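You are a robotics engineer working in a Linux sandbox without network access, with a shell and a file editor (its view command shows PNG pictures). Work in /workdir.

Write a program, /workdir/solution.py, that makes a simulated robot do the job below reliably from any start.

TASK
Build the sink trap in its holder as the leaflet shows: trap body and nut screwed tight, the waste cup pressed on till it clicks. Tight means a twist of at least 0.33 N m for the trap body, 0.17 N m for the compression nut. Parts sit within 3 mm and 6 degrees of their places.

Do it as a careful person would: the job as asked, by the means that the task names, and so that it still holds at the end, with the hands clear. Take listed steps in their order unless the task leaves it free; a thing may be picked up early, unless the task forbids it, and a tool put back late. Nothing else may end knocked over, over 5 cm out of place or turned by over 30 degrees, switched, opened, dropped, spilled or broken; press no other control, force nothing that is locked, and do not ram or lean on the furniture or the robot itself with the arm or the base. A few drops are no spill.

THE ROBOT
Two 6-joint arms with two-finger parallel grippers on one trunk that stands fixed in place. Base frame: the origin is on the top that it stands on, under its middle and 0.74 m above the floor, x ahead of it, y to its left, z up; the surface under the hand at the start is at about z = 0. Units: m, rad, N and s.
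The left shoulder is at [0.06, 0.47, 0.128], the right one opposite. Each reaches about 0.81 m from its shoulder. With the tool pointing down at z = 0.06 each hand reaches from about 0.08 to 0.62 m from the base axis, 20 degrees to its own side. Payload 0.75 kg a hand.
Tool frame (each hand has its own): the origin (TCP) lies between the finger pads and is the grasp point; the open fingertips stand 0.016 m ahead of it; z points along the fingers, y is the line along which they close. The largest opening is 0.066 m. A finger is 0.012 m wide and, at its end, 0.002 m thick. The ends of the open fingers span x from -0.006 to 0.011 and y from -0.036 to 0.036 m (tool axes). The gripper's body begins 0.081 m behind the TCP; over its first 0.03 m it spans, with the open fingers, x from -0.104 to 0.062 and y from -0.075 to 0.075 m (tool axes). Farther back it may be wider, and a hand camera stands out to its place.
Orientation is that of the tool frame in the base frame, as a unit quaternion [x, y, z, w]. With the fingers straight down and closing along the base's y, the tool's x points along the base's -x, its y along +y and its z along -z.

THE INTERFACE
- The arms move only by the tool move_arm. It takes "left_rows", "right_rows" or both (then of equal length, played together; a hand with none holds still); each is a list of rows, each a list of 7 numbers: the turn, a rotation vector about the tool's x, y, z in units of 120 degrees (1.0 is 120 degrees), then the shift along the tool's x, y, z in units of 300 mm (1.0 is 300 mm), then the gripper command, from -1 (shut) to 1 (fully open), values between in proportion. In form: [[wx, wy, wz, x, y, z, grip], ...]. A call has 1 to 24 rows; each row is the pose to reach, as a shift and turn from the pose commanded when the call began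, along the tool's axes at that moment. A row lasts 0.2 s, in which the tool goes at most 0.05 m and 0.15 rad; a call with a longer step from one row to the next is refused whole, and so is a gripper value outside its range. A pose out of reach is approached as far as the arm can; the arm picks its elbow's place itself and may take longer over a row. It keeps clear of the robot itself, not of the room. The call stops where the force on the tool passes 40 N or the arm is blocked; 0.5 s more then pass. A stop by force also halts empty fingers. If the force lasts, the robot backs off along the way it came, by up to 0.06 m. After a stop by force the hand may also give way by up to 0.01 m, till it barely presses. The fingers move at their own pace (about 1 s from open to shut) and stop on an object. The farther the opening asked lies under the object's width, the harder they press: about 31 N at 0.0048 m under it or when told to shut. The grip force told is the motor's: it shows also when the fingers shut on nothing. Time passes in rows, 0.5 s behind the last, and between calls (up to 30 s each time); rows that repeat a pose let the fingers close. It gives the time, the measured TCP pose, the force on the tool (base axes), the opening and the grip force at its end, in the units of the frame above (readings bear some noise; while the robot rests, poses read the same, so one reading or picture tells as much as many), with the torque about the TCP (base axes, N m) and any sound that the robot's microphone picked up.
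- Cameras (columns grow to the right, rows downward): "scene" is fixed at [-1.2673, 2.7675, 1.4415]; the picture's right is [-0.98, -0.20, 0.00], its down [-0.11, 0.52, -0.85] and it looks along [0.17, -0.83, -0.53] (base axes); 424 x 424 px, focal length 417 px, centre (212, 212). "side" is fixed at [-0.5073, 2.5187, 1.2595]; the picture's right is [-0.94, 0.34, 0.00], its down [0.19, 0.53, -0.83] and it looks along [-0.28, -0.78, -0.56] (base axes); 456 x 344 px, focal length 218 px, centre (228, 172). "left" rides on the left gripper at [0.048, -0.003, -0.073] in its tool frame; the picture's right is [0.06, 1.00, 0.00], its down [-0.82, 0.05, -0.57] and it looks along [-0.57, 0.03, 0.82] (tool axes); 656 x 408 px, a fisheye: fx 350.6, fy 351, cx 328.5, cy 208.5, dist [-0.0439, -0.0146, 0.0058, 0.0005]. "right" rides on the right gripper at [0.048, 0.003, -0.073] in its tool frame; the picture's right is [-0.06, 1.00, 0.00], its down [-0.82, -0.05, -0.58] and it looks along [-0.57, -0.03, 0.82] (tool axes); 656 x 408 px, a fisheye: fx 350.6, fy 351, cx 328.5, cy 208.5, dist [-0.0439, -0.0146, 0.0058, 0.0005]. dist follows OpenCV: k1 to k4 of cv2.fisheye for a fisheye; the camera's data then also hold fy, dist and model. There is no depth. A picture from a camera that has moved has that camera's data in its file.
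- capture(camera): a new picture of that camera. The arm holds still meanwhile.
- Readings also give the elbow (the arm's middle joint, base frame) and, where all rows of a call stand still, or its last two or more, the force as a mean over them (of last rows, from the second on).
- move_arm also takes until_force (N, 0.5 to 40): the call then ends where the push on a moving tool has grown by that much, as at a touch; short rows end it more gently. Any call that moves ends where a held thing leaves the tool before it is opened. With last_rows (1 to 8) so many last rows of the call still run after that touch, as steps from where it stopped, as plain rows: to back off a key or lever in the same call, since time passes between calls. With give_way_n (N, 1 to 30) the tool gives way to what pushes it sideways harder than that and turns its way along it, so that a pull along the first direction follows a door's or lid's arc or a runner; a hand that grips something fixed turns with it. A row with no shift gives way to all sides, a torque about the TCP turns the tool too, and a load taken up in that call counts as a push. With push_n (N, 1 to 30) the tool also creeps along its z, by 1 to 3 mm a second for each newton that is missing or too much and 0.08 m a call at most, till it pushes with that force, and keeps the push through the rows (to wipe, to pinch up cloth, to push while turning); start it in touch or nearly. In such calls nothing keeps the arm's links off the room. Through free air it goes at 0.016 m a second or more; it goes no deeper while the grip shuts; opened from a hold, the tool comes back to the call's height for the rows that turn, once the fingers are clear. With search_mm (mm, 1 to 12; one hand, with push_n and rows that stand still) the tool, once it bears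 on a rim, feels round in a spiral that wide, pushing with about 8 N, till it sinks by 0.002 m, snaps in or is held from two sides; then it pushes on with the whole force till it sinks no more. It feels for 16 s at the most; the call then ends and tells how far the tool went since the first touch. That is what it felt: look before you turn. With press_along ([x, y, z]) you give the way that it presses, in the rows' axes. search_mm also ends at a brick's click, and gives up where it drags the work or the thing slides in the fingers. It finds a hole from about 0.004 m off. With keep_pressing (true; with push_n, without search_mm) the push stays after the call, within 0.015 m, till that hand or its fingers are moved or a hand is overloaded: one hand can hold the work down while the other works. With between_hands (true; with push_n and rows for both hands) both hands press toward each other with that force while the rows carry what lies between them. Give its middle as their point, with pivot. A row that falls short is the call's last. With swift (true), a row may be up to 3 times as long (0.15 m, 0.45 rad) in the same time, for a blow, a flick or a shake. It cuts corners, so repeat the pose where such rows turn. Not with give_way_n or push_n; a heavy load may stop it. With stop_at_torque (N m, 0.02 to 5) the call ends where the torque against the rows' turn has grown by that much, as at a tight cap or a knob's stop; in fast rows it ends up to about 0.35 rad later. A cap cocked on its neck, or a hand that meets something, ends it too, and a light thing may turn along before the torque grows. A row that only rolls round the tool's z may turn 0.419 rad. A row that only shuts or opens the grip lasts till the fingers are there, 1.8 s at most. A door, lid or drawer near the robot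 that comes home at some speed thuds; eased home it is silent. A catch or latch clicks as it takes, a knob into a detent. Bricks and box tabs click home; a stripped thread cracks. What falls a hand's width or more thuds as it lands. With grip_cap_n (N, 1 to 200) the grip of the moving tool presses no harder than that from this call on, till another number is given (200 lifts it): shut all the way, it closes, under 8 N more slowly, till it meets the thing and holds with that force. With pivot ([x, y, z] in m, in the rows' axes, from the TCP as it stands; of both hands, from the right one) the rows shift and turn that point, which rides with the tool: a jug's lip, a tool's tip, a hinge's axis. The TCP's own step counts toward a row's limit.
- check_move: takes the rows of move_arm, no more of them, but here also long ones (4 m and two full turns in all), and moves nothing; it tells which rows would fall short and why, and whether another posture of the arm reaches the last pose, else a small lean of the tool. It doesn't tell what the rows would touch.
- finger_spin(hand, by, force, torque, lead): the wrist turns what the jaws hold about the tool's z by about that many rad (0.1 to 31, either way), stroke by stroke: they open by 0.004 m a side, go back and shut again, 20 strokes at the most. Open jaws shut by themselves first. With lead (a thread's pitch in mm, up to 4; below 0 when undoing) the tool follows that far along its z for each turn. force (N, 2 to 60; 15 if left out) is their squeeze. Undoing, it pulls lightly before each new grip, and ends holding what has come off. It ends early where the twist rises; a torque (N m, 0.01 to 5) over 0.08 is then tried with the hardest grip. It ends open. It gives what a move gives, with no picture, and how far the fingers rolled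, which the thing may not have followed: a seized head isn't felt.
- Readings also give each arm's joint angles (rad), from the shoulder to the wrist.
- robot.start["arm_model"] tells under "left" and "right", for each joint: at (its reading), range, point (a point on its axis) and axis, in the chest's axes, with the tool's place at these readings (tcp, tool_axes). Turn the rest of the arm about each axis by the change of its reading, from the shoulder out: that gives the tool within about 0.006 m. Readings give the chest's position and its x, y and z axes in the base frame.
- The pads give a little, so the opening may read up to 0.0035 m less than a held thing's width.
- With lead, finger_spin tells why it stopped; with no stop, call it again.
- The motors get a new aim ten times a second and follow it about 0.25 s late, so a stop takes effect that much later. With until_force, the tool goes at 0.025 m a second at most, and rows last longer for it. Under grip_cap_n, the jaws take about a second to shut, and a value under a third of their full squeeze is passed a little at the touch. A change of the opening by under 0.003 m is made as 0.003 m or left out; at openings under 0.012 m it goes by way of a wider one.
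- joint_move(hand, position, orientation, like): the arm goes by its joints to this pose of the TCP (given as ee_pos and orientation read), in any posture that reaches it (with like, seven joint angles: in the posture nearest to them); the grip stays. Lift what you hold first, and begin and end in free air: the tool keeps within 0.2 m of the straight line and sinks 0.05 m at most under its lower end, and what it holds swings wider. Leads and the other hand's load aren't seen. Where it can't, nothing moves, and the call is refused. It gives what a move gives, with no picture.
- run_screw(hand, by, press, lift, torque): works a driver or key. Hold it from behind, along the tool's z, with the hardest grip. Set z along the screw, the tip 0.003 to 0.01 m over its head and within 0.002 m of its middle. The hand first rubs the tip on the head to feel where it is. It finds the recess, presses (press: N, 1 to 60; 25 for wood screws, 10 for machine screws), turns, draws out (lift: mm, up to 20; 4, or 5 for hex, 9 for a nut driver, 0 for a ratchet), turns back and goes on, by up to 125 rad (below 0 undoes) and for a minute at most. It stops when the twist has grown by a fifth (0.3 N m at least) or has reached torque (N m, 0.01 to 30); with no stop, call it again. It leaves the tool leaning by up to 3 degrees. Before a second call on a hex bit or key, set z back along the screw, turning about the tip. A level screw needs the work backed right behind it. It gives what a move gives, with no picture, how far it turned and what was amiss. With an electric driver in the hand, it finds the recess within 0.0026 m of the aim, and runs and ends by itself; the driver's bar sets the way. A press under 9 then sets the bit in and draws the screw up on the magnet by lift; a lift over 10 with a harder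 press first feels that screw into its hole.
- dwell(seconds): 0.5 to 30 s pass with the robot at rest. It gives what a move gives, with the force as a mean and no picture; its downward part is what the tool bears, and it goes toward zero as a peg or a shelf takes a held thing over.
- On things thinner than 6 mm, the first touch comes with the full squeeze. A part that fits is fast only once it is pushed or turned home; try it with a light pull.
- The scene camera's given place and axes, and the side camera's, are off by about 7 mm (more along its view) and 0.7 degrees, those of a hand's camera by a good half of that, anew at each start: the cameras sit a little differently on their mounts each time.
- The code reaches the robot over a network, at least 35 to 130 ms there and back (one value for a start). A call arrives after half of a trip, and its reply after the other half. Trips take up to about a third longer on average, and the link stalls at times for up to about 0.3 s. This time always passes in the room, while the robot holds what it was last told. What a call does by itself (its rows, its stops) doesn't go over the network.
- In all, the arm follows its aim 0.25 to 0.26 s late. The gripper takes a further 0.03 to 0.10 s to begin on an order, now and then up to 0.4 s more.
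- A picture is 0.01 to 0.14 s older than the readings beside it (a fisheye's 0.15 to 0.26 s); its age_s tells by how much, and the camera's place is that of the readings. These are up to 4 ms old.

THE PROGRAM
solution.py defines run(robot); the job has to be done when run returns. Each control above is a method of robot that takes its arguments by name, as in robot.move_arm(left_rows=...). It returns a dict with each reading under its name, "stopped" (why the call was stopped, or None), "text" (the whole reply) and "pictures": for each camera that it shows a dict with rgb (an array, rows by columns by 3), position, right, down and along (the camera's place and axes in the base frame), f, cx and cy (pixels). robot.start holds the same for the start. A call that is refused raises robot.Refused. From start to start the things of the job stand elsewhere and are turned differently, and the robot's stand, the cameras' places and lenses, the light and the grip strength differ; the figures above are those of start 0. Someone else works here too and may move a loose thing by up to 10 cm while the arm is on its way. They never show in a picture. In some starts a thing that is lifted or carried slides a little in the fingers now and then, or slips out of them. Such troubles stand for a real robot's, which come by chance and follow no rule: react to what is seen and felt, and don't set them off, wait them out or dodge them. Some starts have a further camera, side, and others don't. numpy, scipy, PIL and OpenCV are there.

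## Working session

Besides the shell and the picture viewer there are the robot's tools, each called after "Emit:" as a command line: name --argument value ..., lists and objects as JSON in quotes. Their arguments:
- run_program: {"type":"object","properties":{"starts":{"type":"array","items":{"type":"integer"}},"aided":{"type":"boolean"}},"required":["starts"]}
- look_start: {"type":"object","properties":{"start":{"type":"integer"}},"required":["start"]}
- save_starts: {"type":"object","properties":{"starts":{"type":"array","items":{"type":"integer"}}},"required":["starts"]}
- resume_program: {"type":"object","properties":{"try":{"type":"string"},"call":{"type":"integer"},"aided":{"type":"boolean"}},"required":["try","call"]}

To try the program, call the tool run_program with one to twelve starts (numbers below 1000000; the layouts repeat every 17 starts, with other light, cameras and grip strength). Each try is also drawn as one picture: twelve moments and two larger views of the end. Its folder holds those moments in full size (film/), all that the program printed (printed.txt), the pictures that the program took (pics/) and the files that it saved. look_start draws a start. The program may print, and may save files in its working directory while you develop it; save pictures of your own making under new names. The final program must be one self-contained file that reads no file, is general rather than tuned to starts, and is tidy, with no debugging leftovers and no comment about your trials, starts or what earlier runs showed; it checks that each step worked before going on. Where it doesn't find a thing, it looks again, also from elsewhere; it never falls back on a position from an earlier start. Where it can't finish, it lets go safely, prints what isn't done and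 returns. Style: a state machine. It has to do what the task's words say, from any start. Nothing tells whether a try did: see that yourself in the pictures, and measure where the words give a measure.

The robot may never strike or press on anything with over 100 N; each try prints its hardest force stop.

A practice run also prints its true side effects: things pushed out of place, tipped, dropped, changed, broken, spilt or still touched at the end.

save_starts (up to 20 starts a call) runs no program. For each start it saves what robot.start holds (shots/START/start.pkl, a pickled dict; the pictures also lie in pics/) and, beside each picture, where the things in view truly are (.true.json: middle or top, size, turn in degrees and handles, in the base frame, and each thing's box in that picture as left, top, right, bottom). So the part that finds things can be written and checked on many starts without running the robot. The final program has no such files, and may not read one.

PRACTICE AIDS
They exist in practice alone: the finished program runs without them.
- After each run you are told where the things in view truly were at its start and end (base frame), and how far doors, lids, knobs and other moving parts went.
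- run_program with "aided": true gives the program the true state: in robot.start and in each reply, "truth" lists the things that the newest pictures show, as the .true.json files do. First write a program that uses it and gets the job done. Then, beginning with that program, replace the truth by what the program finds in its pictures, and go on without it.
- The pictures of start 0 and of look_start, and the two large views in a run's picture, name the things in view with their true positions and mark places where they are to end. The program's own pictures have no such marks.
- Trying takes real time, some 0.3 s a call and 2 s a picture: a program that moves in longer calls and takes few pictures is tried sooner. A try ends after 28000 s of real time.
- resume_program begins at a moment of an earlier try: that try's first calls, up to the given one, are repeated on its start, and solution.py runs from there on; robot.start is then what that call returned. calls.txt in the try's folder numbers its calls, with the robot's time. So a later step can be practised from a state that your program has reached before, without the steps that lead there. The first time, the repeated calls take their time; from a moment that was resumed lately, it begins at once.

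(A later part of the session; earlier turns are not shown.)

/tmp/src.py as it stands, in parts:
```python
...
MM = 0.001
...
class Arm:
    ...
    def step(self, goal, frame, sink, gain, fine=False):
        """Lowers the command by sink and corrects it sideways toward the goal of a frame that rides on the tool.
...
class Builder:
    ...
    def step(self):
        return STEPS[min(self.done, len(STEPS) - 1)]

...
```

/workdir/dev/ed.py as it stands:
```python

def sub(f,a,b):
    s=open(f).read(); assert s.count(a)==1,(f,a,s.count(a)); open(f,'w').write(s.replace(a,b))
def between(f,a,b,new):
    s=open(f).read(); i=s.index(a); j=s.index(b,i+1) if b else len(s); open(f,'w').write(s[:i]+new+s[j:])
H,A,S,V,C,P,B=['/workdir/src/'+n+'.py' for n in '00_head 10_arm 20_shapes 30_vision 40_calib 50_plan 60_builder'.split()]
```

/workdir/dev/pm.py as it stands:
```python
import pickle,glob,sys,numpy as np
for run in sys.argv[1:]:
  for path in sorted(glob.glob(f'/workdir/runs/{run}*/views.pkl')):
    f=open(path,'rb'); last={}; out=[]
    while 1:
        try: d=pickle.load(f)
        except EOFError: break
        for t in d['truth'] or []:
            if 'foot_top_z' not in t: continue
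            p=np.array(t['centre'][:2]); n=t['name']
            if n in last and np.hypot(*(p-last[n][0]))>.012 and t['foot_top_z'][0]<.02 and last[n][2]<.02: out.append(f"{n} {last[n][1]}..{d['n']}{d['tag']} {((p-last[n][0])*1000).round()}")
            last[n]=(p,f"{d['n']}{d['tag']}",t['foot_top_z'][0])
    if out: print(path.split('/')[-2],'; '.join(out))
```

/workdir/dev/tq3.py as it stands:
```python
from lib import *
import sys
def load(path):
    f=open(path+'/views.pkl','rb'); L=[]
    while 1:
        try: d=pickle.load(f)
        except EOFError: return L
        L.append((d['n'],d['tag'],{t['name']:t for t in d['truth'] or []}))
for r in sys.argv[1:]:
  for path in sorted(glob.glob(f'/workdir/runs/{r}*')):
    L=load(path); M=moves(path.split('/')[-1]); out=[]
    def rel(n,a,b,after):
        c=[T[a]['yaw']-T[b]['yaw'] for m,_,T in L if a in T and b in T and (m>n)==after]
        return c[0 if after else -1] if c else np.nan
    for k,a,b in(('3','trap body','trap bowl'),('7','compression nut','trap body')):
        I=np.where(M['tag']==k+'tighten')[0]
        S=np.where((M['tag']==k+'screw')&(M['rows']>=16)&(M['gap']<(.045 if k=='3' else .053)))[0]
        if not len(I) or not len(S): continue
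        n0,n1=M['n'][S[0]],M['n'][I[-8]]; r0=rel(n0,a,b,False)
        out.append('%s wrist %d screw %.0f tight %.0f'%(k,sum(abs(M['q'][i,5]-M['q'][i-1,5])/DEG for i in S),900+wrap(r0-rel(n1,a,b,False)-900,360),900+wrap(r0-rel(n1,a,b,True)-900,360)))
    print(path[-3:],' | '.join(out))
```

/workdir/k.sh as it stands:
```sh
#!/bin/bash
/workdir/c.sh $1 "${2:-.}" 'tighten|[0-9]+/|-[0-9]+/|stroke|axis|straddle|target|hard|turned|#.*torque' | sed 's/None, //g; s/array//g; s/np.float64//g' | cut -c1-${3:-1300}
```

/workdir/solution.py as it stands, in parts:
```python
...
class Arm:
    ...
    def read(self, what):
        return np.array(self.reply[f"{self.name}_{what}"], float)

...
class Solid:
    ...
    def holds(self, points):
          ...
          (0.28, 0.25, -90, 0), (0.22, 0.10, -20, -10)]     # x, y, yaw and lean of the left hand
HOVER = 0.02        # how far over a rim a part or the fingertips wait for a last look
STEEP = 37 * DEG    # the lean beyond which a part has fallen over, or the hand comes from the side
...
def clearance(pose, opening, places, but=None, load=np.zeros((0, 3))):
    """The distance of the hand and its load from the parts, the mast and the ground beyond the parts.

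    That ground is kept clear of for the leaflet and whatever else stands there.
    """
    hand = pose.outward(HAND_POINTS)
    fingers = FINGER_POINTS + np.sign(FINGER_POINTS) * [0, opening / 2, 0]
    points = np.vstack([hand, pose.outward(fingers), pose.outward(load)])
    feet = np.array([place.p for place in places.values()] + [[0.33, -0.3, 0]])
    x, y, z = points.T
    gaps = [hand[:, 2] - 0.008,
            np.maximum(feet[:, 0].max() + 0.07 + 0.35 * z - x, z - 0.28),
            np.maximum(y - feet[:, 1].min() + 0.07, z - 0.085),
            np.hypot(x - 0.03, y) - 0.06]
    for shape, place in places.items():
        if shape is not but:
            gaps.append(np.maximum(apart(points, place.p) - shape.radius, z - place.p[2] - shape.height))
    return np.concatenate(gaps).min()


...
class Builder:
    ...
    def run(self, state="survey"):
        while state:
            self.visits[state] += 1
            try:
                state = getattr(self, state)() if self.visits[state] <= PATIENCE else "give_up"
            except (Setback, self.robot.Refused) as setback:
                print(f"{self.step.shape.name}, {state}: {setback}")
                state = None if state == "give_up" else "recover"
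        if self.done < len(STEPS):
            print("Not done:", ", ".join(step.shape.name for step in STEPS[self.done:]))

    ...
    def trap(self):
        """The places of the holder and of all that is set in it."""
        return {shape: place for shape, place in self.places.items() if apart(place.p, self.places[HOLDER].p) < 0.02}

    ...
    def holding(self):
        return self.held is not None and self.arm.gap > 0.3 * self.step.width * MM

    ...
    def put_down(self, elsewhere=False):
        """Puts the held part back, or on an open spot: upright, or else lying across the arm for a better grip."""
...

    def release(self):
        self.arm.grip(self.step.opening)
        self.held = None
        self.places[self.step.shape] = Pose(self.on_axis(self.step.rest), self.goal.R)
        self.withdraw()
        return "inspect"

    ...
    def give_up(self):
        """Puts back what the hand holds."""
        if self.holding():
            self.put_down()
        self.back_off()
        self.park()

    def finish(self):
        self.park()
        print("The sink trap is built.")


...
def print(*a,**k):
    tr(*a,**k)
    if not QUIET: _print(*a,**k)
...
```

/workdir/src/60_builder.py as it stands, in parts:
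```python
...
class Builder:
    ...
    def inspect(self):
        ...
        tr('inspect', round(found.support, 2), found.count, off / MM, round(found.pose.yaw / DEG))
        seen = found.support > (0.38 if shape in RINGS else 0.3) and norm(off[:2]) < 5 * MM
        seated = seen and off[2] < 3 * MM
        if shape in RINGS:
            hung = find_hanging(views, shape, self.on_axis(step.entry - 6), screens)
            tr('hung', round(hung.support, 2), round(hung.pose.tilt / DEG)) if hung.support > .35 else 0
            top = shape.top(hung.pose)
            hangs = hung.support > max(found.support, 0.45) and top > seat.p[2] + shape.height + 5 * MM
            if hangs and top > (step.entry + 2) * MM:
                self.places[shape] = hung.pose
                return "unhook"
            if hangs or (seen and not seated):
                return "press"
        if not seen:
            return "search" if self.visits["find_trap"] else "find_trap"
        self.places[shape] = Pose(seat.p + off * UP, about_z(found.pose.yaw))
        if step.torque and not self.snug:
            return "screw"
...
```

```bash
cd /workdir && ./e.sh 072 1200; cd dev && python3 tq3.py 072; python3 pm.py 072
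```

```text
##### 072_start220 10fini1152 <1inse139> miss [.4 -.3 2.6] 0 <2insp239> hung .82 17 <2insp305> hung .55 6 <5insp633> hung .78 17
##### 072_start221 10fini1207 <1alig144> held .0118 .73 [.6 .1 5.7 -.1 .6 -1.2] <1insp187> inspect .4 77 [.3 -.8 -.5] 36 <2insp245> hung .63 15 <2insp310> hung .72 12 <2insp378> hung .66 12 <2insp415> hung .7 1 <9insp1203> axis .42 323 [-.3 -0 -.1] 0 inspect .4 237 [-.3 -2.8 .8] 67
##### 072_start222 10fini1118 <2insp239> hung .68 3 <3pick247> pick left lean 5 .09 299 [8.1 3.1 5.9] trap body, pick: it is no longer there <3loca258> locate .08 567 [4.2 -7.6 -5 0 -0 56.1] -3 <3sear264> search [.45, None, None, None, None, None, None, None, None, None] (array([283.77, 440.38,   .89]), 0) <3pick289> pick left lean 5 .41 295 [.2 -0 -.4] <7regr707> putdown [333.9 -261.3 4] <8alig979> held .0568 .51 [.8 .7 5 -1.9 -1.9 -1.8]
##### 072_start223 10fini1143 <1inse143> held .0117 .35 [-2.5 -.9 5.9 1.3 1.2 .3] <2insp264> hung .39 12 <3scre328> stroke [4 1.2 -5.8] -69 .4 .1 .0399 <5insp597> hung .8 20
##### 072_start224 10fini1049 <2insp246> hung .66 2 <3alig279> held .0389 .49 [-.3 -.3 7 .3 -.2 0] <8alig904> held .0554 .52 [2.8 .1 3.4 .5 4.9 .8] <8insp975> inspect .47 389 [0 0 -.7] 84
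##### 072_start225 10fini1187 <0inse83> twist 5 9.1 twist -5 -.7 <2insp254> hung .72 18 <2insp322> hung .68 2 <7regr741> putdown [392.6 -203.3 4]
##### 072_start226 10fini1036 <2insp249> hung .66 1 <4inse490> miss [-1.4 -2.5 0] 1 <7scre707> stroke [4.1 1.3 -3.2] -70 1.9 .05 .0502 <8insp967> inspect .48 390 [0 -0 -.4] 60
##### 072_start227 10fini1198 <2insp246> hung .78 15 <2insp309> hung .82 11 <2insp343> hung .57 3 <7regr765> putdown [387.3 -152.3 4]
220 3 wrist 888 screw 880 tight 898 | 7 wrist 884 screw 883 tight 901
221 3 wrist 894 screw 887 tight 907 | 7 wrist 887 screw 884 tight 900
222 3 wrist 911 screw 902 tight 909 | 7 wrist 883 screw 882 tight 901
223 3 wrist 902 screw 884 tight 908 | 7 wrist 890 screw 886 tight 900
224 3 wrist 909 screw 905 tight 908 | 7 wrist 886 screw 889 tight 900
225 3 wrist 911 screw 903 tight 908 | 7 wrist 886 screw 885 tight 900
226 3 wrist 907 screw 903 tight 908 | 7 wrist 886 screw 885 tight 900
227 3 wrist 908 screw 903 tight 909 | 7 wrist 885 screw 882 tight 901
072_start222 trap body 2473locate..2513pick [79. 51.]
```

```bash
cd /workdir && grep "view" runs/072_start227/trace.txt | tail -1 | cut -c1-200; for r in 072_start221 072_start227 072_start220 072_start225 066_start217; do echo "## $r"; awk '/^==/{f=($2~/^2(centre|inspect|press|unhook)/)} f' runs/$r/trace.txt | grep -v "^      s\|^axis\|^target\|^held" | awk '/view/{v=$0;next} {if(v&&/^inspect/){print v};print}' | sed "s/('p bowl[^)]*)//; s/ call.*//; s/  */ /g" | cut -c1-110 | tr '\n' ';'; echo; done
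```

```text
   view 1198 [('basket', [0.259, 0.073], [0.192, 0.223], 0, -7.0), ('te cup', [0.259, 0.073], [0.171, 0.21], 0, -16.0)]
## 072_start221
== 2centre;miss [ 0.55 -0.4 -1.81] 0.7 2.3;== 2inspect; view 249 [, ('l seal', [0.346, 0.059], [0.069, 0.094], 15, -129.0)];inspect 0.25 220 [-0.45 -1.41 12.25] -45;hung 0.63 15;== 2unhook;straddle left 0 0 42;== 2inspect; view 314 [, ('l seal', [0.346, 0.059], [0.07, 0.092], 13, -129.0)];inspect 0.29 214 [-0.26 -1.27 11.83] -102;hung 0.72 12;== 2unhook;straddle left 0 0 45;== 2inspect; view 382 [, ('l seal', [0.346, 0.06], [0.07, 0.091], 12, -128.0)];inspect 0.3 208 [-0.09 -0.95 11. ] -99;hung 0.66 12;== 2press;straddle left 0 0 -3;press [-0.83 0.71 -0.7 ] [ 1.7 -3. 17.6];== 2inspect; view 419 [, ('l seal', [0.346, 0.06], [0.071, 0.076], 0, -127.0)];inspect 0.7 157 [-0.35 0.38 -0.45] -99;hung 0.7 1;
## 072_start227
== 2centre;miss [ 0.19 -0.23 -2.15] 1.3 1.9;== 2inspect; view 250 [, ('l seal', [0.26, 0.073], [0.068, 0.094], 15, -136.0)];inspect 0.26 212 [ 1.27 0.03 11.51] -53;hung 0.78 15;== 2unhook;straddle left 0 0 -34;== 2inspect; view 313 [, ('l seal', [0.259, 0.073], [0.069, 0.09], 12, -137.0)];inspect 0.27 200 [0.77 0.45 8.99] -19;hung 0.82 11;== 2press;straddle left 0 0 0;press [-0.62 -0.03 -0.62] [ 0.8 0.8 11.1];== 2inspect; view 347 [, ('l seal', [0.258, 0.074], [0.071, 0.076], 0, -137.0)];inspect 0.8 156 [-0.77 -0.02 -0.82] -19;hung 0.57 3;
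## 072_start220
== 2centre;miss [-0.79 -0.33 0.63] 0.7 1.0;== 2inspect; view 243 [, ('l seal', [0.276, -0.03], [0.068, 0.096], 18, -139.0)];inspect 0.23 189 [-0.63 -2.93 10.41] -49;hung 0.82 17;== 2unhook;straddle left 0 0 43;== 2inspect; view 309 [, ('l seal', [0.277, -0.029], [0.071, 0.076], 0, -139.0)];inspect 0.82 153 [-0.37 0.35 -0.48] -121;hung 0.55 6;
## 072_start225
== 2centre;miss [ 0.27 -0.91 0.29] 1.1 2.0;== 2inspect; view 258 [, ('l seal', [0.263, 0.001], [0.067, 0.097], 18, -137.0)];inspect 0.28 249 [-0.04 -2.46 11.82] -51;hung 0.72 18;== 2unhook;straddle right 0 0 63;== 2inspect; view 326 [, ('l seal', [0.262, 0.003], [0.071, 0.076], 0, -133.0)];inspect 0.65 158 [-0.47 0.36 -1.44] -100;hung 0.68 2;
## 066_start217
== 2centre;miss [ 0.04 0.14 -0.41] 1.7 2.0;== 2inspect; view 261 [, ('l seal', [0.31, 0.077], [0.071, 0.093], 17, -130.0)];inspect 0.31 157 [-0.58 0.07 2.01] -38;hung 0.65 17;== 2unhook;straddle left 0 0 -75;== 2inspect; view 320 [, ('l seal', [0.311, 0.077], [0.071, 0.076], 0, -131.0)];inspect 0.6 154 [ 0.61 -0.55 -1.06] 140;hung 0.41 17;
```

```bash
cd /workdir && for d in runs/0{43,44,46,54,56,62,63,64,66,72}_*; do s=$(grep -o "^== [256]\(unhook\|press\|recover\|give_up\)" $d/trace.txt | sed 's/== //; s/unhook/U/; s/press/P/; s/recover/R/' | tr '\n' ' '); echo "$s"; done | sort | uniq -c | sort -rn
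```

```text
     14 
      7 2U 
      6 5U 
      3 6R 6R 
      2 5U 6R 
      2 5P 
      2 2U 2P 
      2 2P 
      1 6R 6R 6R 6R 6R 6R 6R 6R 6give_up 
      1 5give_up 
      1 5U 5U 5P 
      1 5U 5U 
      1 5U 5P 5P 
      1 5U 5P 
      1 5P 6P 6R 6R 6R 6R 6R 6R 6R 6R 6give_up 
      1 2U 6R 6R 6R 6R 6R 6R 6R 6R 6give_up 
      1 2U 5U 5U 
      1 2U 5U 5P 
      1 2U 5U 
      1 2U 2U 2P 
      1 2U 2P 5U 5P 5P 5give_up 
      1 2U 2P 5U 
```

```bash
cd /workdir && for d in runs/0{43,44,46,54,56,62,63,64,66,72}_*; do s=$(grep "^[a-z ]*, [a-z_]*: " $d/trace.txt | sort | uniq -c | sed 's/  */ /g' | cut -c1-70 | tr '\n' ';'); e=$(grep "^== " $d/trace.txt | tail -1 | cut -d' ' -f2); [ -n "$s" ] && echo "${d:5} $e $s"; done
```

```text
043_start132 10finish  1 trap bowl, carry: stopped in row 6 (left hand): the held thing left;
044_start138 6give_up  1 thrust ring, find_trap: the holder is not in sight; 7 thrust ring, pick: the fingers met something;
044_start144 3give_up  1 trap body, carry: stopped in row 4 (left hand): the held thing left;
044_start145 10finish  1 strainer basket, inspect: it is not home;
046_start138 10finish  2 thrust ring, centre: it does not come over the rim;
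046_start150 10finish  1 thrust ring, centre: it does not come over the rim;
046_start151 7give_up  1 compression nut, screw: the fingers did not close on it; 2 thrust ring, centre: it does not come over the rim; 1 trap body, screw: the fingers did not close on it;
046_start153 6give_up  8 thrust ring, centre: it does not come over the rim;
046_start155 10finish  2 thrust ring, centre: it does not come over the rim;
046_start156 10finish  1 thrust ring, centre: it does not come over the rim;
054_start157 10finish  1 trap bowl, pick: it is no longer there;
054_start159 10finish  1 trap bowl, pick: it is no longer there;
054_start161 10finish  1 trap body, screw: the fingers did not close on it;
054_start168 10finish  1 compression nut, pick: it is no longer there; 1 trap body, screw: the fingers did not close on it;
063_start153 6give_up  8 thrust ring, pick: the fingers met something;
066_start213 10finish  1 trap bowl, pick: it is no longer there;
066_start214 10finish  1 strainer basket, inspect: it is not home;
072_start222 10finish  1 trap body, pick: it is no longer there;
```

```bash
cd /workdir/dev && cat > e2.py <<'EOF'
from ed import *
sub(B, """            if hangs and top > (step.entry + 2) * MM:
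""", """            if hangs and top > (step.entry + 2 * max(1 + self.visits["unhook"] - self.visits["press"], 1)) * MM:
""")
EOF
python3 e2.py && cat x4.py && cd .. && ./mk.py from=060:374 state=locate exp=dev/x4.py
```

```text
def experiment(B,rb):
    B.done=0; B.visits.clear(); B.viewer=None; B.run('locate')
resume /workdir/dev/ck_060_374.pkl
```

View /workdir/runs/060_start158/film.png

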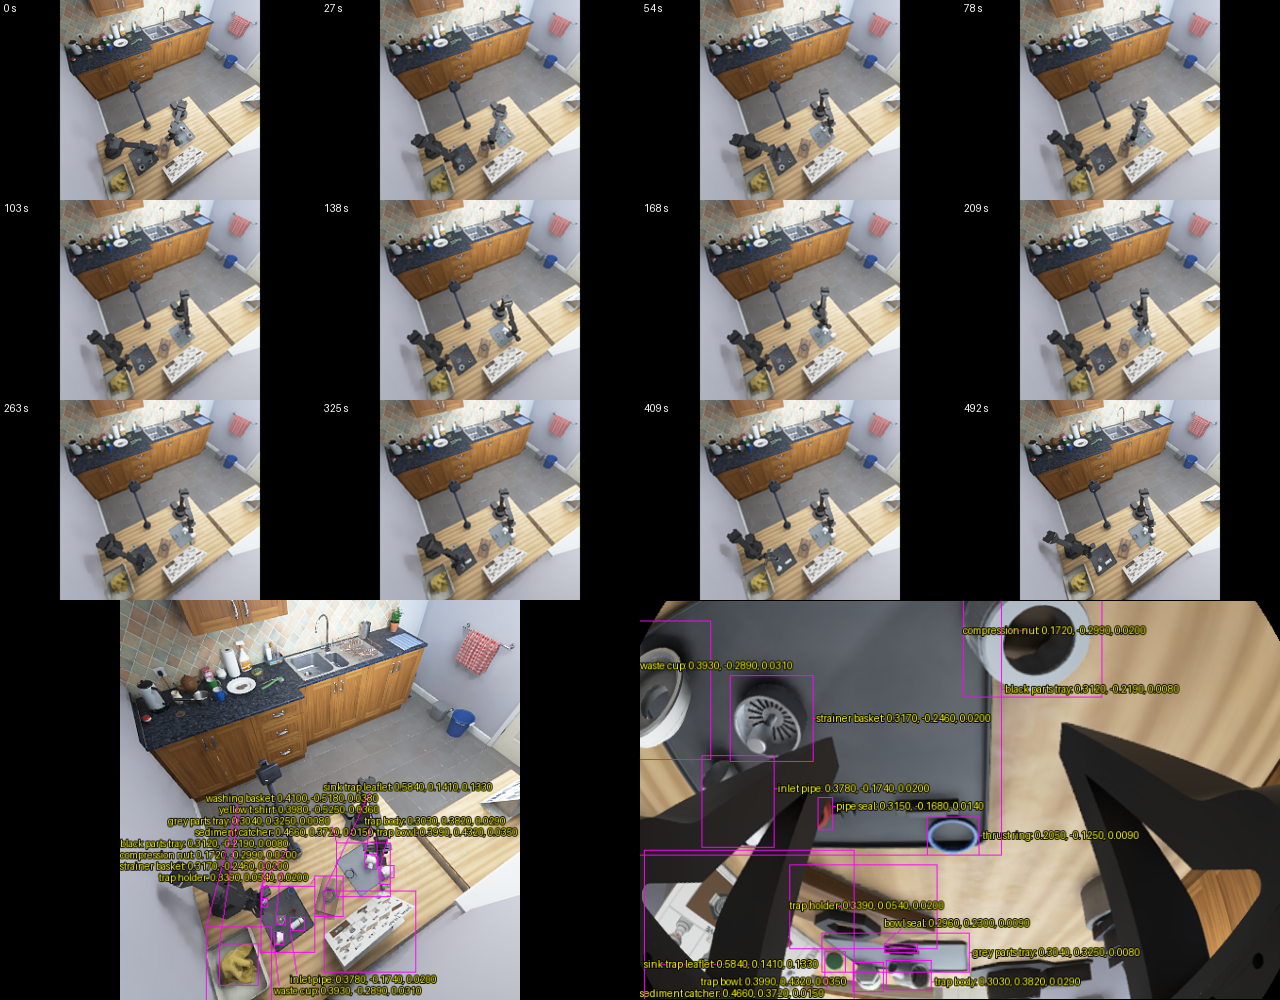

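Emit:
resume_program --try "060_start158" --call 374 --aided true

```text
start 158: the program ran to its end; ended at 999 s after 497 calls; force stops 0; side effects: none; picture: runs/073_start158/film.png
truly, at the start (base frame, m): trap holder middle [0.339, 0.054, 0.02], turned 135.0 degrees; trap bowl middle [0.376, 0.389, 0.035], turned -87.0 degrees; sediment catcher middle [0.383, 0.269, 0.034], turned -87.0 degrees; bowl seal middle [0.298, 0.264, 0.015], turned -87.0 degrees; inlet pipe middle [0.388, -0.149, 0.041], turned -87.0 degrees; pipe seal middle [0.303, -0.154, 0.016], turned -87.0 degrees; thrust ring middle [0.223, -0.159, 0.015], turned -87.0 degrees; strainer basket middle [0.317, -0.264, 0.02], turned -87.0 degrees; trap body middle [0.268, 0.367, 0.038], turned -149.0 degrees; compression nut middle [0.158, -0.254, 0.014], turned -154.0 degrees; waste cup middle [0.395, -0.259, 0.024], turned -87.0 degrees; black parts tray middle [0.312, -0.219, 0.008], turned -87.0 degrees; grey parts tray middle [0.304, 0.325, 0.008], turned -87.0 degrees; sink trap leaflet middle [0.584, 0.141, 0.133], turned -86.0 degrees
truly, at the end (base frame, m): trap holder middle [0.339, 0.054, 0.02], turned 134.0 degrees; trap bowl middle [0.34, 0.054, 0.056], turned -107.0 degrees; sediment catcher middle [0.386, 0.273, 0.018], turned -101.0 degrees; bowl seal middle [0.296, 0.23, 0.009], turned 170.0 degrees; inlet pipe middle [0.378, -0.174, 0.02], turned -174.0 degrees; thrust ring middle [0.205, -0.125, 0.009], turned 14.0 degrees; strainer basket middle [0.317, -0.246, 0.02], turned -26.0 degrees; trap body middle [0.303, 0.382, 0.029], turned -50.0 degrees; compression nut middle [0.172, -0.299, 0.02], turned 151.0 degrees; waste cup middle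 [0.393, -0.289, 0.031], turned 92.0 degrees; grey parts tray middle [0.304, 0.325, 0.008], turned -87.0 degrees; yellow t-shirt middle [0.398, -0.525, 0.036], its own corners (two of the hem, then the upper outer ends) [[0.363, -0.469, 0.006], [0.377, -0.509, 0.006], [0.348, -0.604, 0.009], [0.491, -0.488, 0.005]], the middle of its top edge [0.444, -0.605, 0.013], 25% lying open; black parts tray middle [0.312, -0.219, 0.008], turned -87.0 degrees; washing basket middle [0.41, -0.518, 0.038], turned -180.0 degrees; sink trap leaflet middle [0.584, 0.141, 0.133], turned -86.0 degrees
END 1give_up 871
```

```bash
cd /workdir; d=$(ls -d runs/* | tail -1); echo $d; ./k.sh 073 . 6000; grep view $d/trace.txt | tail -2 | cut -c1-200
```

```text
runs/073_start158

##### 073_start158
[0] LOC374 locate .66 348 [-1.8 -32.1 27 -61.4 58 66.2] 56 PIC383 pick left lean 54 .76 171 [-.5 -2.6 0] held .0564 .65 [-1.4 -1.1 -2.3 1.1 -1.9 .5] CAR406 REG406 putdown [198.3 52.4 -.2] h.69 LOC424 locate .59 379 [.5 -.4 -.5 -0 0 -.3] 105 PIC428 pick left lean 0 .78 161 [-.3 .5 -0] h.81 CAR453 ALI455 h.72 INS458 h.8 miss [.1 -.5 -.6] 0 REL474 INS486 inspect .73 328 [0 0 -.9] 154
[1] LOC490 locate .6 180 [-10.1 -27.5 22.1 -69.8 85.7 40.5] -81 PIC494 pick left lean 34 .53 87 [-0 .5 -0] held .0119 .73 [-1.5 1.3 2.1 -.1 .8 .5] CAR518 REG518 putdown [176.4 35 22.8] held .0119 .74 [-1.8 1.2 2.3 -.1 .6 .5] LOC536 locate .67 188 [-.8 -1.7 -1.4 -.8 -1.8 -.2] -107 PIC540 pick left lean 44 .62 80 [-.4 .4 -0] held .0117 .71 [-3.5 6.3 6 -1.6 19.1 -3.1] CAR567 REG567 putdown [176.3 35 22.3] held .0117 .37 [.5 5.5 1 -.8 1.8 -1.7] LOC583 locate .64 188 [-4.1 7.8 -.3 7.5 4.9 -14.9] -147 PIC587 pick left lean 33 .6 87 [.1 -.2 -0] held .0119 .7 [-2.5 -1.2 .8 0 -.3 .7] CAR621 REG621 putdown [176.3 35 22.4] held .0119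 .7 [-2.6 -1.1 .9 .1 -.3 .7] LOC637 locate .63 188 [-.8 -.2 -.5 .1 0 -1] -136 PIC641 pick left lean 44 .62 81 [-.1 .4 -0] held .0117 .42 [.1 2.6 .6 -.1 1.8 -.3] CAR666 REG666 putdown [176.3 35 22.4] held .0116 .4 [.1 2.7 .7 -.2 1.8 -.5] LOC682 locate .6 188 [.1 -4.2 -1.3 1.3 -.2 -2.5] -140 PIC686 pick left lean 30 .57 66 [-1.2 .4 -0] held .0117 .68 [.6 .9 -2.3 1.8 1.8 1.1] CAR721 REG721 putdown [176.2 34.9 22.2] h.7 LOC749 locate .6 188 [.8 -3.2 -.2 2.6 3.8 -.5] -153 PIC753 pick left lean 45 .65 83 [-.4 .2 -0] held .0117 .91 [-.7 2.9 1.2 -0 1.6 -.1] CAR781 REG781 putdown [176.3 35 22.4] held .0117 .88 [-.8 2.7 1.3 .1 1.6 .1] LOC796 locate .6 187 [-.1 -1.1 -.3 -6 -5.7 .9] -125 PIC800 pick left lean 48 .53 79 [-.6 .3 -0] sediment catcher, pick: the fingers met something REC815 LOC818 locate .62 188 [-1.5 2.5 .1 .5 1 -5.2] -134 PIC822 pick left lean 45 .54 85 [.3 .3 -0] held .0117 .74 [-3.2 1.9 3 .4 -1.4 .6] CAR847 REG847 putdown [404.8 284.8 27.1] held .0117 .55 [-3.6 1.9 1.8 .5 -2.7 1.1] GIV867 Not done: sediment catcher, bowl seal, trap body, inlet pipe, pipe seal, thrust ring, compression nut, waste cup, strainer basket
   view 847 [('p bowl', [0.34, 0.054], [0.025, 0.087], 0, -107.0), ('atcher', [0.2, 0.05], [0.004, 0.066], 107, 67.0)]
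   view 850 [('p bowl', [0.34, 0.054], [0.025, 0.087], 0, -107.0), ('atcher', [0.386, 0.27], [0.011, 0.074], 108, -107.0)]
```

```bash
cd /workdir/dev && cat > e2.py <<'EOF'
from ed import *
sub(B, """            if hangs and top > (step.entry + 2 * max(1 + self.visits["unhook"] - self.visits["press"], 1)) * MM:
""", """            in_vain = max(self.visits["unhook"] - self.visits["press"], 0)
            if hangs and top > (step.entry + 2 + 2 * in_vain) * MM:
""")
sub(B, """        while state:
""", """        while state and self.visits["give_up"] < 3:
""")
sub(B, """state = None if state == "give_up" else "recover\"""", """state = "give_up" if state == "give_up" else "recover\"""")
sub(B, """        \"\"\"Puts back what the hand holds.\"\"\"
        if self.holding():
            self.put_down()
""", """        \"\"\"Puts down what the hand holds and takes the hand clear.\"\"\"
        if self.holding():
            self.put_down(elsewhere=self.visits["give_up"] > 1)
""")
sub(B, """    def release(self):
""", """    def release(self):
        \"\"\"Lets the part go in its place.\"\"\"
""")
sub(B, """    def finish(self):
""", """    def finish(self):
        \"\"\"Takes the hand clear of the finished trap.\"\"\"
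""")
sub(P, "+ [[0.33, -0.3, 0]])", "+ [WORK_CORNER])")
sub(P, "HOVER = 0.02 ", "WORK_CORNER = (0.33, -0.3, 0)   # the hands need the room at least this far ahead and to the right\nHOVER = 0.02 ")
EOF
python3 e2.py && cd .. && ./mk.py final && awk 'length>120{print FNR": "length}' solution.py; python3 - <<'EOF'
import ast,re
s=open('/workdir/solution.py').read(); t=ast.parse(s)
for f in ast.walk(t):
    if isinstance(f,ast.FunctionDef):
        st={n.id for n in ast.walk(f) if isinstance(n,ast.Name) and isinstance(n.ctx,ast.Store)}|{a.arg for a in f.args.args}
        ld={n.id for n in ast.walk(f) if isinstance(n,ast.Name) and isinstance(n.ctx,ast.Load)}
        u=st-ld-{'_','self'}
        if u: print('unused',f.name,u)
        if len(re.findall(r'\b%s\b'%f.name,s))<2: print('uncalled',f.name)
for n in t.body:
    if isinstance(n,ast.Assign):
        for x in ast.walk(n.targets[0]):
            if isinstance(x,ast.Name) and len(re.findall(r'\b%s\b'%x.id,s))<2: print('const',x.id)
print(re.findall(r'.*\b(?:tr\(|open\(|truth|print\().*',s))
EOF
cp solution.py dev/final_074.py
```

```text
uncalled __mul__
uncalled __post_init__
unused outline {'eye'}
['                print(f"{self.step.shape.name}, {state}: {setback}")', '            print("Not done:", ", ".join(step.shape.name for step in STEPS[self.done:]))', '        print("The sink trap is built.")']
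```

Emit:
run_program --starts '[300,301,302,303,304,305,306,307]'

```text
start 300: the program ran to its end; ended at 1261 s after 1122 calls; force stops 0; side effects: none; picture: runs/074_start300/film.png
truly, at the start (base frame, m): trap holder middle [0.194, -0.049, 0.02], turned -80.0 degrees; trap bowl middle [0.34, 0.262, 0.035], turned -92.0 degrees; sediment catcher middle [0.335, 0.143, 0.034], turned -92.0 degrees; bowl seal middle [0.25, 0.146, 0.015], turned -92.0 degrees; inlet pipe middle [0.334, -0.234, 0.041], turned -89.0 degrees; pipe seal middle [0.249, -0.235, 0.016], turned -89.0 degrees; thrust ring middle [0.169, -0.237, 0.015], turned -89.0 degrees; strainer basket middle [0.258, -0.345, 0.02], turned -89.0 degrees; trap body middle [0.184, 0.265, 0.038], turned 23.0 degrees; compression nut middle [0.173, -0.378, 0.018], turned -41.0 degrees; waste cup middle [0.336, -0.344, 0.024], turned -89.0 degrees; grey parts tray middle [0.262, 0.206, 0.008], turned -92.0 degrees; black parts tray middle [0.255, -0.3, 0.008], turned -89.0 degrees; sink trap leaflet middle [0.549, -0.108, 0.133], turned -95.0 degrees
truly, at the end (base frame, m): trap holder middle [0.194, -0.049, 0.02], turned -80.0 degrees; trap bowl middle [0.194, -0.049, 0.056], turned -83.0 degrees; bowl seal middle [0.195, -0.049, 0.073], turned -149.0 degrees; inlet pipe middle [0.195, -0.049, 0.15], turned -104.0 degrees; pipe seal middle [0.194, -0.049, 0.148], turned -22.0 degrees; strainer basket middle [0.194, -0.049, 0.208], turned 6.0 degrees; trap body middle [0.185, -0.049, 0.11], turned 176.0 degrees; compression nut middle [0.194, -0.049, 0.147], turned 158.0 degrees; waste cup middle [0.195, -0.049, 0.191], turned -102.0 degrees; black parts tray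 middle [0.255, -0.3, 0.008], turned -89.0 degrees; grey parts tray middle [0.262, 0.206, 0.008], turned -92.0 degrees; yellow t-shirt middle [0.348, -0.626, 0.036], its own corners (two of the hem, then the upper outer ends) [[0.312, -0.57, 0.006], [0.327, -0.609, 0.006], [0.298, -0.704, 0.009], [0.441, -0.588, 0.005]], the middle of its top edge [0.393, -0.705, 0.013], 25% lying open; washing basket middle [0.36, -0.618, 0.038], turned 180.0 degrees; sink trap leaflet middle [0.549, -0.108, 0.133], turned -95.0 degrees
The sink trap is built.

start 301: the program ran to its end; ended at 1297 s after 1112 calls; force stops 0; side effects: none; picture: runs/074_start301/film.png
truly, at the start (base frame, m): trap holder middle [0.279, -0.021, 0.02], turned -173.0 degrees; trap bowl middle [0.38, 0.295, 0.035], turned -90.0 degrees; sediment catcher middle [0.38, 0.175, 0.034], turned -90.0 degrees; bowl seal middle [0.295, 0.175, 0.015], turned -90.0 degrees; inlet pipe middle [0.406, -0.233, 0.041], turned -84.0 degrees; pipe seal middle [0.322, -0.243, 0.016], turned -84.0 degrees; thrust ring middle [0.242, -0.251, 0.015], turned -84.0 degrees; strainer basket middle [0.341, -0.351, 0.02], turned -84.0 degrees; trap body middle [0.286, 0.39, 0.034], turned 1.0 degrees; compression nut middle [0.173, -0.366, 0.014], turned -166.0 degrees; waste cup middle [0.418, -0.343, 0.024], turned -84.0 degrees; grey parts tray middle [0.305, 0.235, 0.008], turned -90.0 degrees; black parts tray middle [0.334, -0.307, 0.008], turned -84.0 degrees; sink trap leaflet middle [0.605, -0.019, 0.133], turned -89.0 degrees
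truly, at the end (base frame, m): trap holder middle [0.279, -0.021, 0.02], turned -173.0 degrees; trap bowl middle [0.279, -0.021, 0.056], turned -115.0 degrees; bowl seal middle [0.279, -0.021, 0.073], turned -152.0 degrees; inlet pipe middle [0.279, -0.02, 0.15], turned -100.0 degrees; pipe seal middle [0.279, -0.02, 0.148], turned -28.0 degrees; strainer basket middle [0.279, -0.02, 0.208], turned 63.0 degrees; trap body middle [0.274, -0.013, 0.11], turned 123.0 degrees; compression nut middle [0.279, -0.021, 0.147], turned 9.0 degrees; waste cup middle [0.279, -0.02, 0.191], turned 6.0 degrees; black parts tray middle [0.333, -0.307, 0.008], turned -84.0 degrees; grey parts tray middle [0.305, 0.235, 0.008], turned -90.0 degrees; yellow t-shirt middle [0.398, -0.625, 0.036], its own corners (two of the hem, then the upper outer ends) [[0.363, -0.569, 0.006], [0.377, -0.609, 0.006], [0.349, -0.704, 0.009], [0.491, -0.588, 0.005]], the middle of its top edge [0.444, -0.705, 0.013], 25% lying open; washing basket middle [0.41, -0.618, 0.038], turned -180.0 degrees
The sink trap is built.

start 302: the program ran to its end; ended at 1201 s after 1041 calls; force stops 0; side effects: none; picture: runs/074_start302/film.png
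truly, at the start (base frame, m): trap holder middle [0.311, 0.077, 0.02], turned -48.0 degrees; trap bowl middle [0.429, 0.401, 0.035], turned -90.0 degrees; sediment catcher middle [0.429, 0.281, 0.034], turned -90.0 degrees; bowl seal middle [0.344, 0.281, 0.015], turned -90.0 degrees; inlet pipe middle [0.431, -0.159, 0.041], turned -97.0 degrees; pipe seal middle [0.347, -0.149, 0.016], turned -97.0 degrees; thrust ring middle [0.267, -0.14, 0.015], turned -97.0 degrees; strainer basket middle [0.34, -0.259, 0.02], turned -97.0 degrees; trap body middle [0.284, 0.373, 0.038], turned 57.0 degrees; compression nut middle [0.244, -0.244, 0.018], turned 121.0 degrees; waste cup middle [0.418, -0.269, 0.024], turned -97.0 degrees; black parts tray middle [0.344, -0.214, 0.008], turned -97.0 degrees; grey parts tray middle [0.354, 0.341, 0.008], turned -90.0 degrees; sink trap leaflet middle [0.629, 0.11, 0.133], turned -88.0 degrees
truly, at the end (base frame, m): trap holder middle [0.311, 0.077, 0.02], turned -48.0 degrees; trap bowl middle [0.311, 0.077, 0.056], turned -50.0 degrees; bowl seal middle [0.311, 0.077, 0.074], turned -166.0 degrees; inlet pipe middle [0.311, 0.077, 0.151], turned -67.0 degrees; strainer basket middle [0.31, 0.076, 0.208], turned -23.0 degrees; trap body middle [0.302, 0.073, 0.11], turned -153.0 degrees; compression nut middle [0.311, 0.077, 0.147], turned -4.0 degrees; waste cup middle [0.311, 0.077, 0.191], turned -16.0 degrees; grey parts tray middle [0.354, 0.341, 0.008], turned -90.0 degrees; black parts tray middle [0.343, -0.214, 0.008], turned -97.0 degrees; yellow t-shirt middle [0.448, -0.525, 0.036], its own corners (two of the hem, then the upper outer ends) [[0.413, -0.469, 0.006], [0.427, -0.509, 0.006], [0.398, -0.604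, 0.009], [0.541, -0.488, 0.005]], the middle of its top edge [0.494, -0.605, 0.013], 25% lying open; washing basket middle [0.46, -0.518, 0.038], turned -180.0 degrees; sink trap leaflet middle [0.629, 0.11, 0.133], turned -88.0 degrees
The sink trap is built.

start 303: the program ran to its end; ended at 1254 s after 1031 calls; force stops 0; side effects: none; picture: runs/074_start303/film.png
truly, at the start (base frame, m): trap holder middle [0.339, 0.05, 0.02], turned -115.0 degrees; trap bowl middle [0.4, 0.378, 0.035], turned -93.0 degrees; sediment catcher middle [0.395, 0.258, 0.034], turned -93.0 degrees; bowl seal middle [0.31, 0.262, 0.015], turned -93.0 degrees; inlet pipe middle [0.385, -0.15, 0.041], turned -90.0 degrees; pipe seal middle [0.3, -0.15, 0.016], turned -90.0 degrees; thrust ring middle [0.22, -0.15, 0.015], turned -90.0 degrees; strainer basket middle [0.307, -0.26, 0.02], turned -90.0 degrees; trap body middle [0.24, 0.489, 0.034], turned -40.0 degrees; compression nut middle [0.147, -0.249, 0.014], turned 20.0 degrees; waste cup middle [0.385, -0.26, 0.024], turned -90.0 degrees; grey parts tray middle [0.323, 0.321, 0.008], turned -93.0 degrees; black parts tray middle [0.305, -0.215, 0.008], turned -90.0 degrees; sink trap leaflet middle [0.604, 0.075, 0.133], turned -86.0 degrees
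truly, at the end (base frame, m): trap holder middle [0.339, 0.05, 0.02], turned -115.0 degrees; trap bowl middle [0.339, 0.05, 0.056], turned -58.0 degrees; bowl seal middle [0.338, 0.05, 0.073], turned -140.0 degrees; inlet pipe middle [0.339, 0.05, 0.15], turned -73.0 degrees; strainer basket middle [0.338, 0.05, 0.208], turned -25.0 degrees; trap body middle [0.343, 0.059, 0.11], turned 63.0 degrees; compression nut middle [0.339, 0.05, 0.147], turned -107.0 degrees; waste cup middle [0.339, 0.05, 0.191], turned -31.0 degrees; grey parts tray middle [0.322, 0.321, 0.008], turned -93.0 degrees; yellow t-shirt middle [0.398, -0.525, 0.036], its own corners (two of the hem, then the upper outer ends) [[0.363, -0.469, 0.006], [0.377, -0.509, 0.006], [0.348, -0.604, 0.009], [0.491, -0.488, 0.005]], the middle of its top edge [0.444, -0.605, 0.013], 25% lying open; black parts tray middle [0.305, -0.215, 0.008], turned -90.0 degrees; washing basket middle [0.41, -0.518, 0.038], turned -180.0 degrees; sink trap leaflet middle [0.604, 0.075, 0.133], turned -86.0 degrees
The sink trap is built.

start 304: the program ran to its end; ended at 1326 s after 1133 calls; force stops 0; side effects: none; picture: runs/074_start304/film.png
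truly, at the start (base frame, m): trap holder middle [0.384, 0.018, 0.02], turned 17.0 degrees; trap bowl middle [0.418, 0.346, 0.035], turned -87.0 degrees; sediment catcher middle [0.424, 0.226, 0.034], turned -87.0 degrees; bowl seal middle [0.339, 0.222, 0.015], turned -87.0 degrees; inlet pipe middle [0.435, -0.2, 0.041], turned -90.0 degrees; pipe seal middle [0.35, -0.2, 0.016], turned -90.0 degrees; thrust ring middle [0.27, -0.2, 0.015], turned -90.0 degrees; strainer basket middle [0.357, -0.31, 0.02], turned -90.0 degrees; trap body middle [0.329, 0.348, 0.038], turned -125.0 degrees; compression nut middle [0.181, -0.355, 0.014], turned 67.0 degrees; waste cup middle [0.435, -0.31, 0.024], turned -90.0 degrees; black parts tray middle [0.355, -0.265, 0.008], turned -90.0 degrees; grey parts tray middle [0.346, 0.282, 0.008], turned -87.0 degrees; sink trap leaflet middle [0.65, -0.034, 0.133], turned -95.0 degrees
truly, at the end (base frame, m): trap holder middle [0.358, 0.035, 0.02], turned 19.0 degrees; trap bowl middle [0.358, 0.035, 0.056], turned -164.0 degrees; bowl seal middle [0.357, 0.035, 0.073], turned -135.0 degrees; inlet pipe middle [0.358, 0.035, 0.15], turned -73.0 degrees; strainer basket middle [0.357, 0.035, 0.208], turned 0.0 degrees; trap body middle [0.367, 0.037, 0.11], turned 9.0 degrees; compression nut middle [0.358, 0.035, 0.147], turned -96.0 degrees; waste cup middle [0.358, 0.035, 0.191], turned -10.0 degrees; grey parts tray middle [0.346, 0.282, 0.008], turned -87.0 degrees; black parts tray middle [0.355, -0.265, 0.008], turned -90.0 degrees; yellow t-shirt middle [0.448, -0.576, 0.036], its own corners (two of the hem, then the upper outer ends) [[0.412, -0.52, 0.006], [0.427, -0.559, 0.006], [0.398, -0.654, 0.009], [0.541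, -0.538, 0.005]], the middle of its top edge [0.493, -0.655, 0.013], 25% lying open; washing basket middle [0.46, -0.568, 0.038], turned 180.0 degrees; label feeder middle [0.306, -0.34, -0.245], turned -90.0 degrees
truly, parts that move: mailer front wall turns from 90 (shut) to 0 (open) degrees: 0 at the start, 0 to 0 on the way, 0 at the end; mailer back wall turns from 90 (shut) to 0 (open) degrees: -0 at the start, -0 to -0 on the way, -0 at the end
The sink trap is built.

start 305: the program ran to its end; ended at 1135 s after 1003 calls; force stops 0; side effects: none; picture: runs/074_start305/film.png
truly, at the start (base frame, m): trap holder middle [0.277, -0.029, 0.02], turned 152.0 degrees; trap bowl middle [0.424, 0.288, 0.035], turned -91.0 degrees; sediment catcher middle [0.421, 0.168, 0.034], turned -91.0 degrees; bowl seal middle [0.336, 0.17, 0.015], turned -91.0 degrees; inlet pipe middle [0.384, -0.252, 0.041], turned -97.0 degrees; pipe seal middle [0.3, -0.242, 0.016], turned -97.0 degrees; thrust ring middle [0.22, -0.232, 0.015], turned -97.0 degrees; strainer basket middle [0.293, -0.352, 0.02], turned -97.0 degrees; trap body middle [0.288, 0.38, 0.034], turned -81.0 degrees; compression nut middle [0.217, -0.342, 0.018], turned -97.0 degrees; waste cup middle [0.37, -0.362, 0.024], turned -97.0 degrees; grey parts tray middle [0.347, 0.23, 0.008], turned -91.0 degrees; black parts tray middle [0.296, -0.307, 0.008], turned -97.0 degrees; sink trap leaflet middle [0.604, -0.016, 0.133], turned -87.0 degrees
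truly, at the end (base frame, m): trap holder middle [0.277, -0.029, 0.02], turned 152.0 degrees; trap bowl middle [0.277, -0.029, 0.056], turned -91.0 degrees; bowl seal middle [0.277, -0.029, 0.073], turned -145.0 degrees; inlet pipe middle [0.278, -0.029, 0.15], turned -115.0 degrees; pipe seal middle [0.278, -0.029, 0.148], turned -45.0 degrees; thrust ring middle [0.278, -0.029, 0.154], turned -43.0 degrees; strainer basket middle [0.278, -0.03, 0.208], turned -14.0 degrees; trap body middle [0.285, -0.023, 0.11], turned 41.0 degrees; waste cup middle [0.278, -0.029, 0.191], turned -129.0 degrees; black parts tray middle [0.296, -0.307, 0.008], turned -97.0 degrees; grey parts tray middle [0.347, 0.23, 0.008], turned -91.0 degrees; yellow t-shirt middle [0.398, -0.625, 0.036], its own corners (two of the hem, then the upper outer ends) [[0.363, -0.569, 0.006], [0.377, -0.609, 0.006], [0.349, -0.704, 0.009], [0.491, -0.588, 0.005]], the middle of its top edge [0.444, -0.705, 0.013], 25% lying open; washing basket middle [0.41, -0.618, 0.038], turned -180.0 degrees
The sink trap is built.

start 306: the program ran to its end; ended at 1499 s after 1249 calls; force stops 0; side effects: none; picture: runs/074_start306/film.png
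truly, at the start (base frame, m): trap holder middle [0.346, 0.06, 0.02], turned 132.0 degrees; trap bowl middle [0.364, 0.4, 0.035], turned -81.0 degrees; sediment catcher middle [0.382, 0.281, 0.034], turned -81.0 degrees; bowl seal middle [0.298, 0.268, 0.015], turned -81.0 degrees; inlet pipe middle [0.385, -0.15, 0.041], turned -90.0 degrees; pipe seal middle [0.3, -0.15, 0.016], turned -90.0 degrees; thrust ring middle [0.22, -0.15, 0.015], turned -90.0 degrees; strainer basket middle [0.307, -0.26, 0.02], turned -90.0 degrees; trap body middle [0.249, 0.405, 0.038], turned 146.0 degrees; compression nut middle [0.23, -0.26, 0.018], turned -90.0 degrees; waste cup middle [0.385, -0.26, 0.024], turned -90.0 degrees; black parts tray middle [0.305, -0.215, 0.008], turned -90.0 degrees; grey parts tray middle [0.299, 0.329, 0.008], turned -81.0 degrees; sink trap leaflet middle [0.598, 0.107, 0.133], turned -94.0 degrees; yellow t-shirt middle [0.398, -0.525, 0.036], its own corners (two of the hem, then the upper outer ends) [[0.363, -0.469, 0.006], [0.377, -0.509, 0.006], [0.348, -0.604, 0.009], [0.491, -0.488, 0.005]], the middle of its top edge [0.444, -0.605, 0.013], 25% lying open; washing basket middle [0.41, -0.518, 0.038], turned -180.0 degrees
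truly, at the end (base frame, m): trap holder middle [0.346, 0.06, 0.02], turned 131.0 degrees; trap bowl middle [0.345, 0.061, 0.056], turned -111.0 degrees; bowl seal middle [0.345, 0.061, 0.073], turned -129.0 degrees; inlet pipe middle [0.346, 0.061, 0.15], turned -71.0 degrees; strainer basket middle [0.345, 0.06, 0.208], turned -22.0 degrees; trap body middle [0.347, 0.051, 0.11], turned -83.0 degrees; compression nut middle [0.345, 0.061, 0.147], turned 143.0 degrees; waste cup middle [0.346, 0.061, 0.191], turned -39.0 degrees; grey parts tray middle [0.299, 0.329, 0.008], turned -82.0 degrees; yellow t-shirt middle [0.398, -0.525, 0.036], its own corners (two of the hem, then the upper outer ends) [[0.363, -0.469, 0.006], [0.377, -0.509, 0.006], [0.348, -0.604, 0.009], [0.491, -0.488, 0.005]], the middle of its top edge [0.444, -0.605, 0.013], 25% lying open; black parts tray middle [0.305, -0.215, 0.008], turned -90.0 degrees; washing basket middle [0.41, -0.518, 0.038], turned -180.0 degrees; sink trap leaflet middle [0.598, 0.107, 0.133], turned -94.0 degrees
The sink trap is built.

start 307: the program ran to its end; ended at 1246 s after 1123 calls; force stops 0; side effects: none; picture: runs/074_start307/film.png
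truly, at the start (base frame, m): trap holder middle [0.288, -0.024, 0.02], turned -105.0 degrees; trap bowl middle [0.337, 0.299, 0.035], turned -89.0 degrees; sediment catcher middle [0.34, 0.179, 0.034], turned -89.0 degrees; bowl seal middle [0.255, 0.177, 0.015], turned -89.0 degrees; inlet pipe middle [0.328, -0.262, 0.041], turned -88.0 degrees; pipe seal middle [0.243, -0.264, 0.016], turned -88.0 degrees; thrust ring middle [0.163, -0.267, 0.015], turned -88.0 degrees; strainer basket middle [0.254, -0.374, 0.02], turned -88.0 degrees; trap body middle [0.205, 0.382, 0.034], turned -59.0 degrees; compression nut middle [0.163, -0.365, 0.018], turned -77.0 degrees; waste cup middle [0.332, -0.372, 0.024], turned -88.0 degrees; sink trap leaflet middle [0.541, 0.075, 0.133], turned -97.0 degrees; grey parts tray middle [0.263, 0.237, 0.008], turned -89.0 degrees; black parts tray middle [0.25, -0.329, 0.008], turned -88.0 degrees; yellow t-shirt middle [0.348, -0.625, 0.036], its own corners (two of the hem, then the upper outer ends) [[0.313, -0.57, 0.006], [0.327, -0.609, 0.006], [0.299, -0.704, 0.009], [0.441, -0.588, 0.005]], the middle of its top edge [0.394, -0.705, 0.013], 25% lying open; washing basket middle [0.36, -0.618, 0.038], turned -180.0 degrees
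truly, at the end (base frame, m): trap holder middle [0.288, -0.024, 0.02], turned -105.0 degrees; trap bowl middle [0.288, -0.024, 0.056], turned -48.0 degrees; bowl seal middle [0.289, -0.024, 0.073], turned -144.0 degrees; inlet pipe middle [0.288, -0.024, 0.15], turned -111.0 degrees; thrust ring middle [0.288, -0.024, 0.154], turned -47.0 degrees; trap body middle [0.298, -0.025, 0.11], turned -3.0 degrees; compression nut middle [0.288, -0.024, 0.147], turned 89.0 degrees; waste cup middle [0.288, -0.024, 0.191], turned -2.0 degrees; black parts tray middle [0.25, -0.329, 0.008], turned -88.0 degrees; grey parts tray middle [0.263, 0.237, 0.008], turned -89.0 degrees; yellow t-shirt middle [0.348, -0.625, 0.036], its own corners (two of the hem, then the upper outer ends) [[0.313, -0.57, 0.006], [0.327, -0.609, 0.006], [0.299, -0.704, 0.009], [0.441, -0.588, 0.005]], the middle of its top edge [0.394, -0.705, 0.013], 25% lying open; washing basket middle [0.36, -0.618, 0.038], turned -180.0 degrees; sink trap leaflet middle [0.541, 0.075, 0.133], turned -97.0 degrees
The sink trap is built.
```

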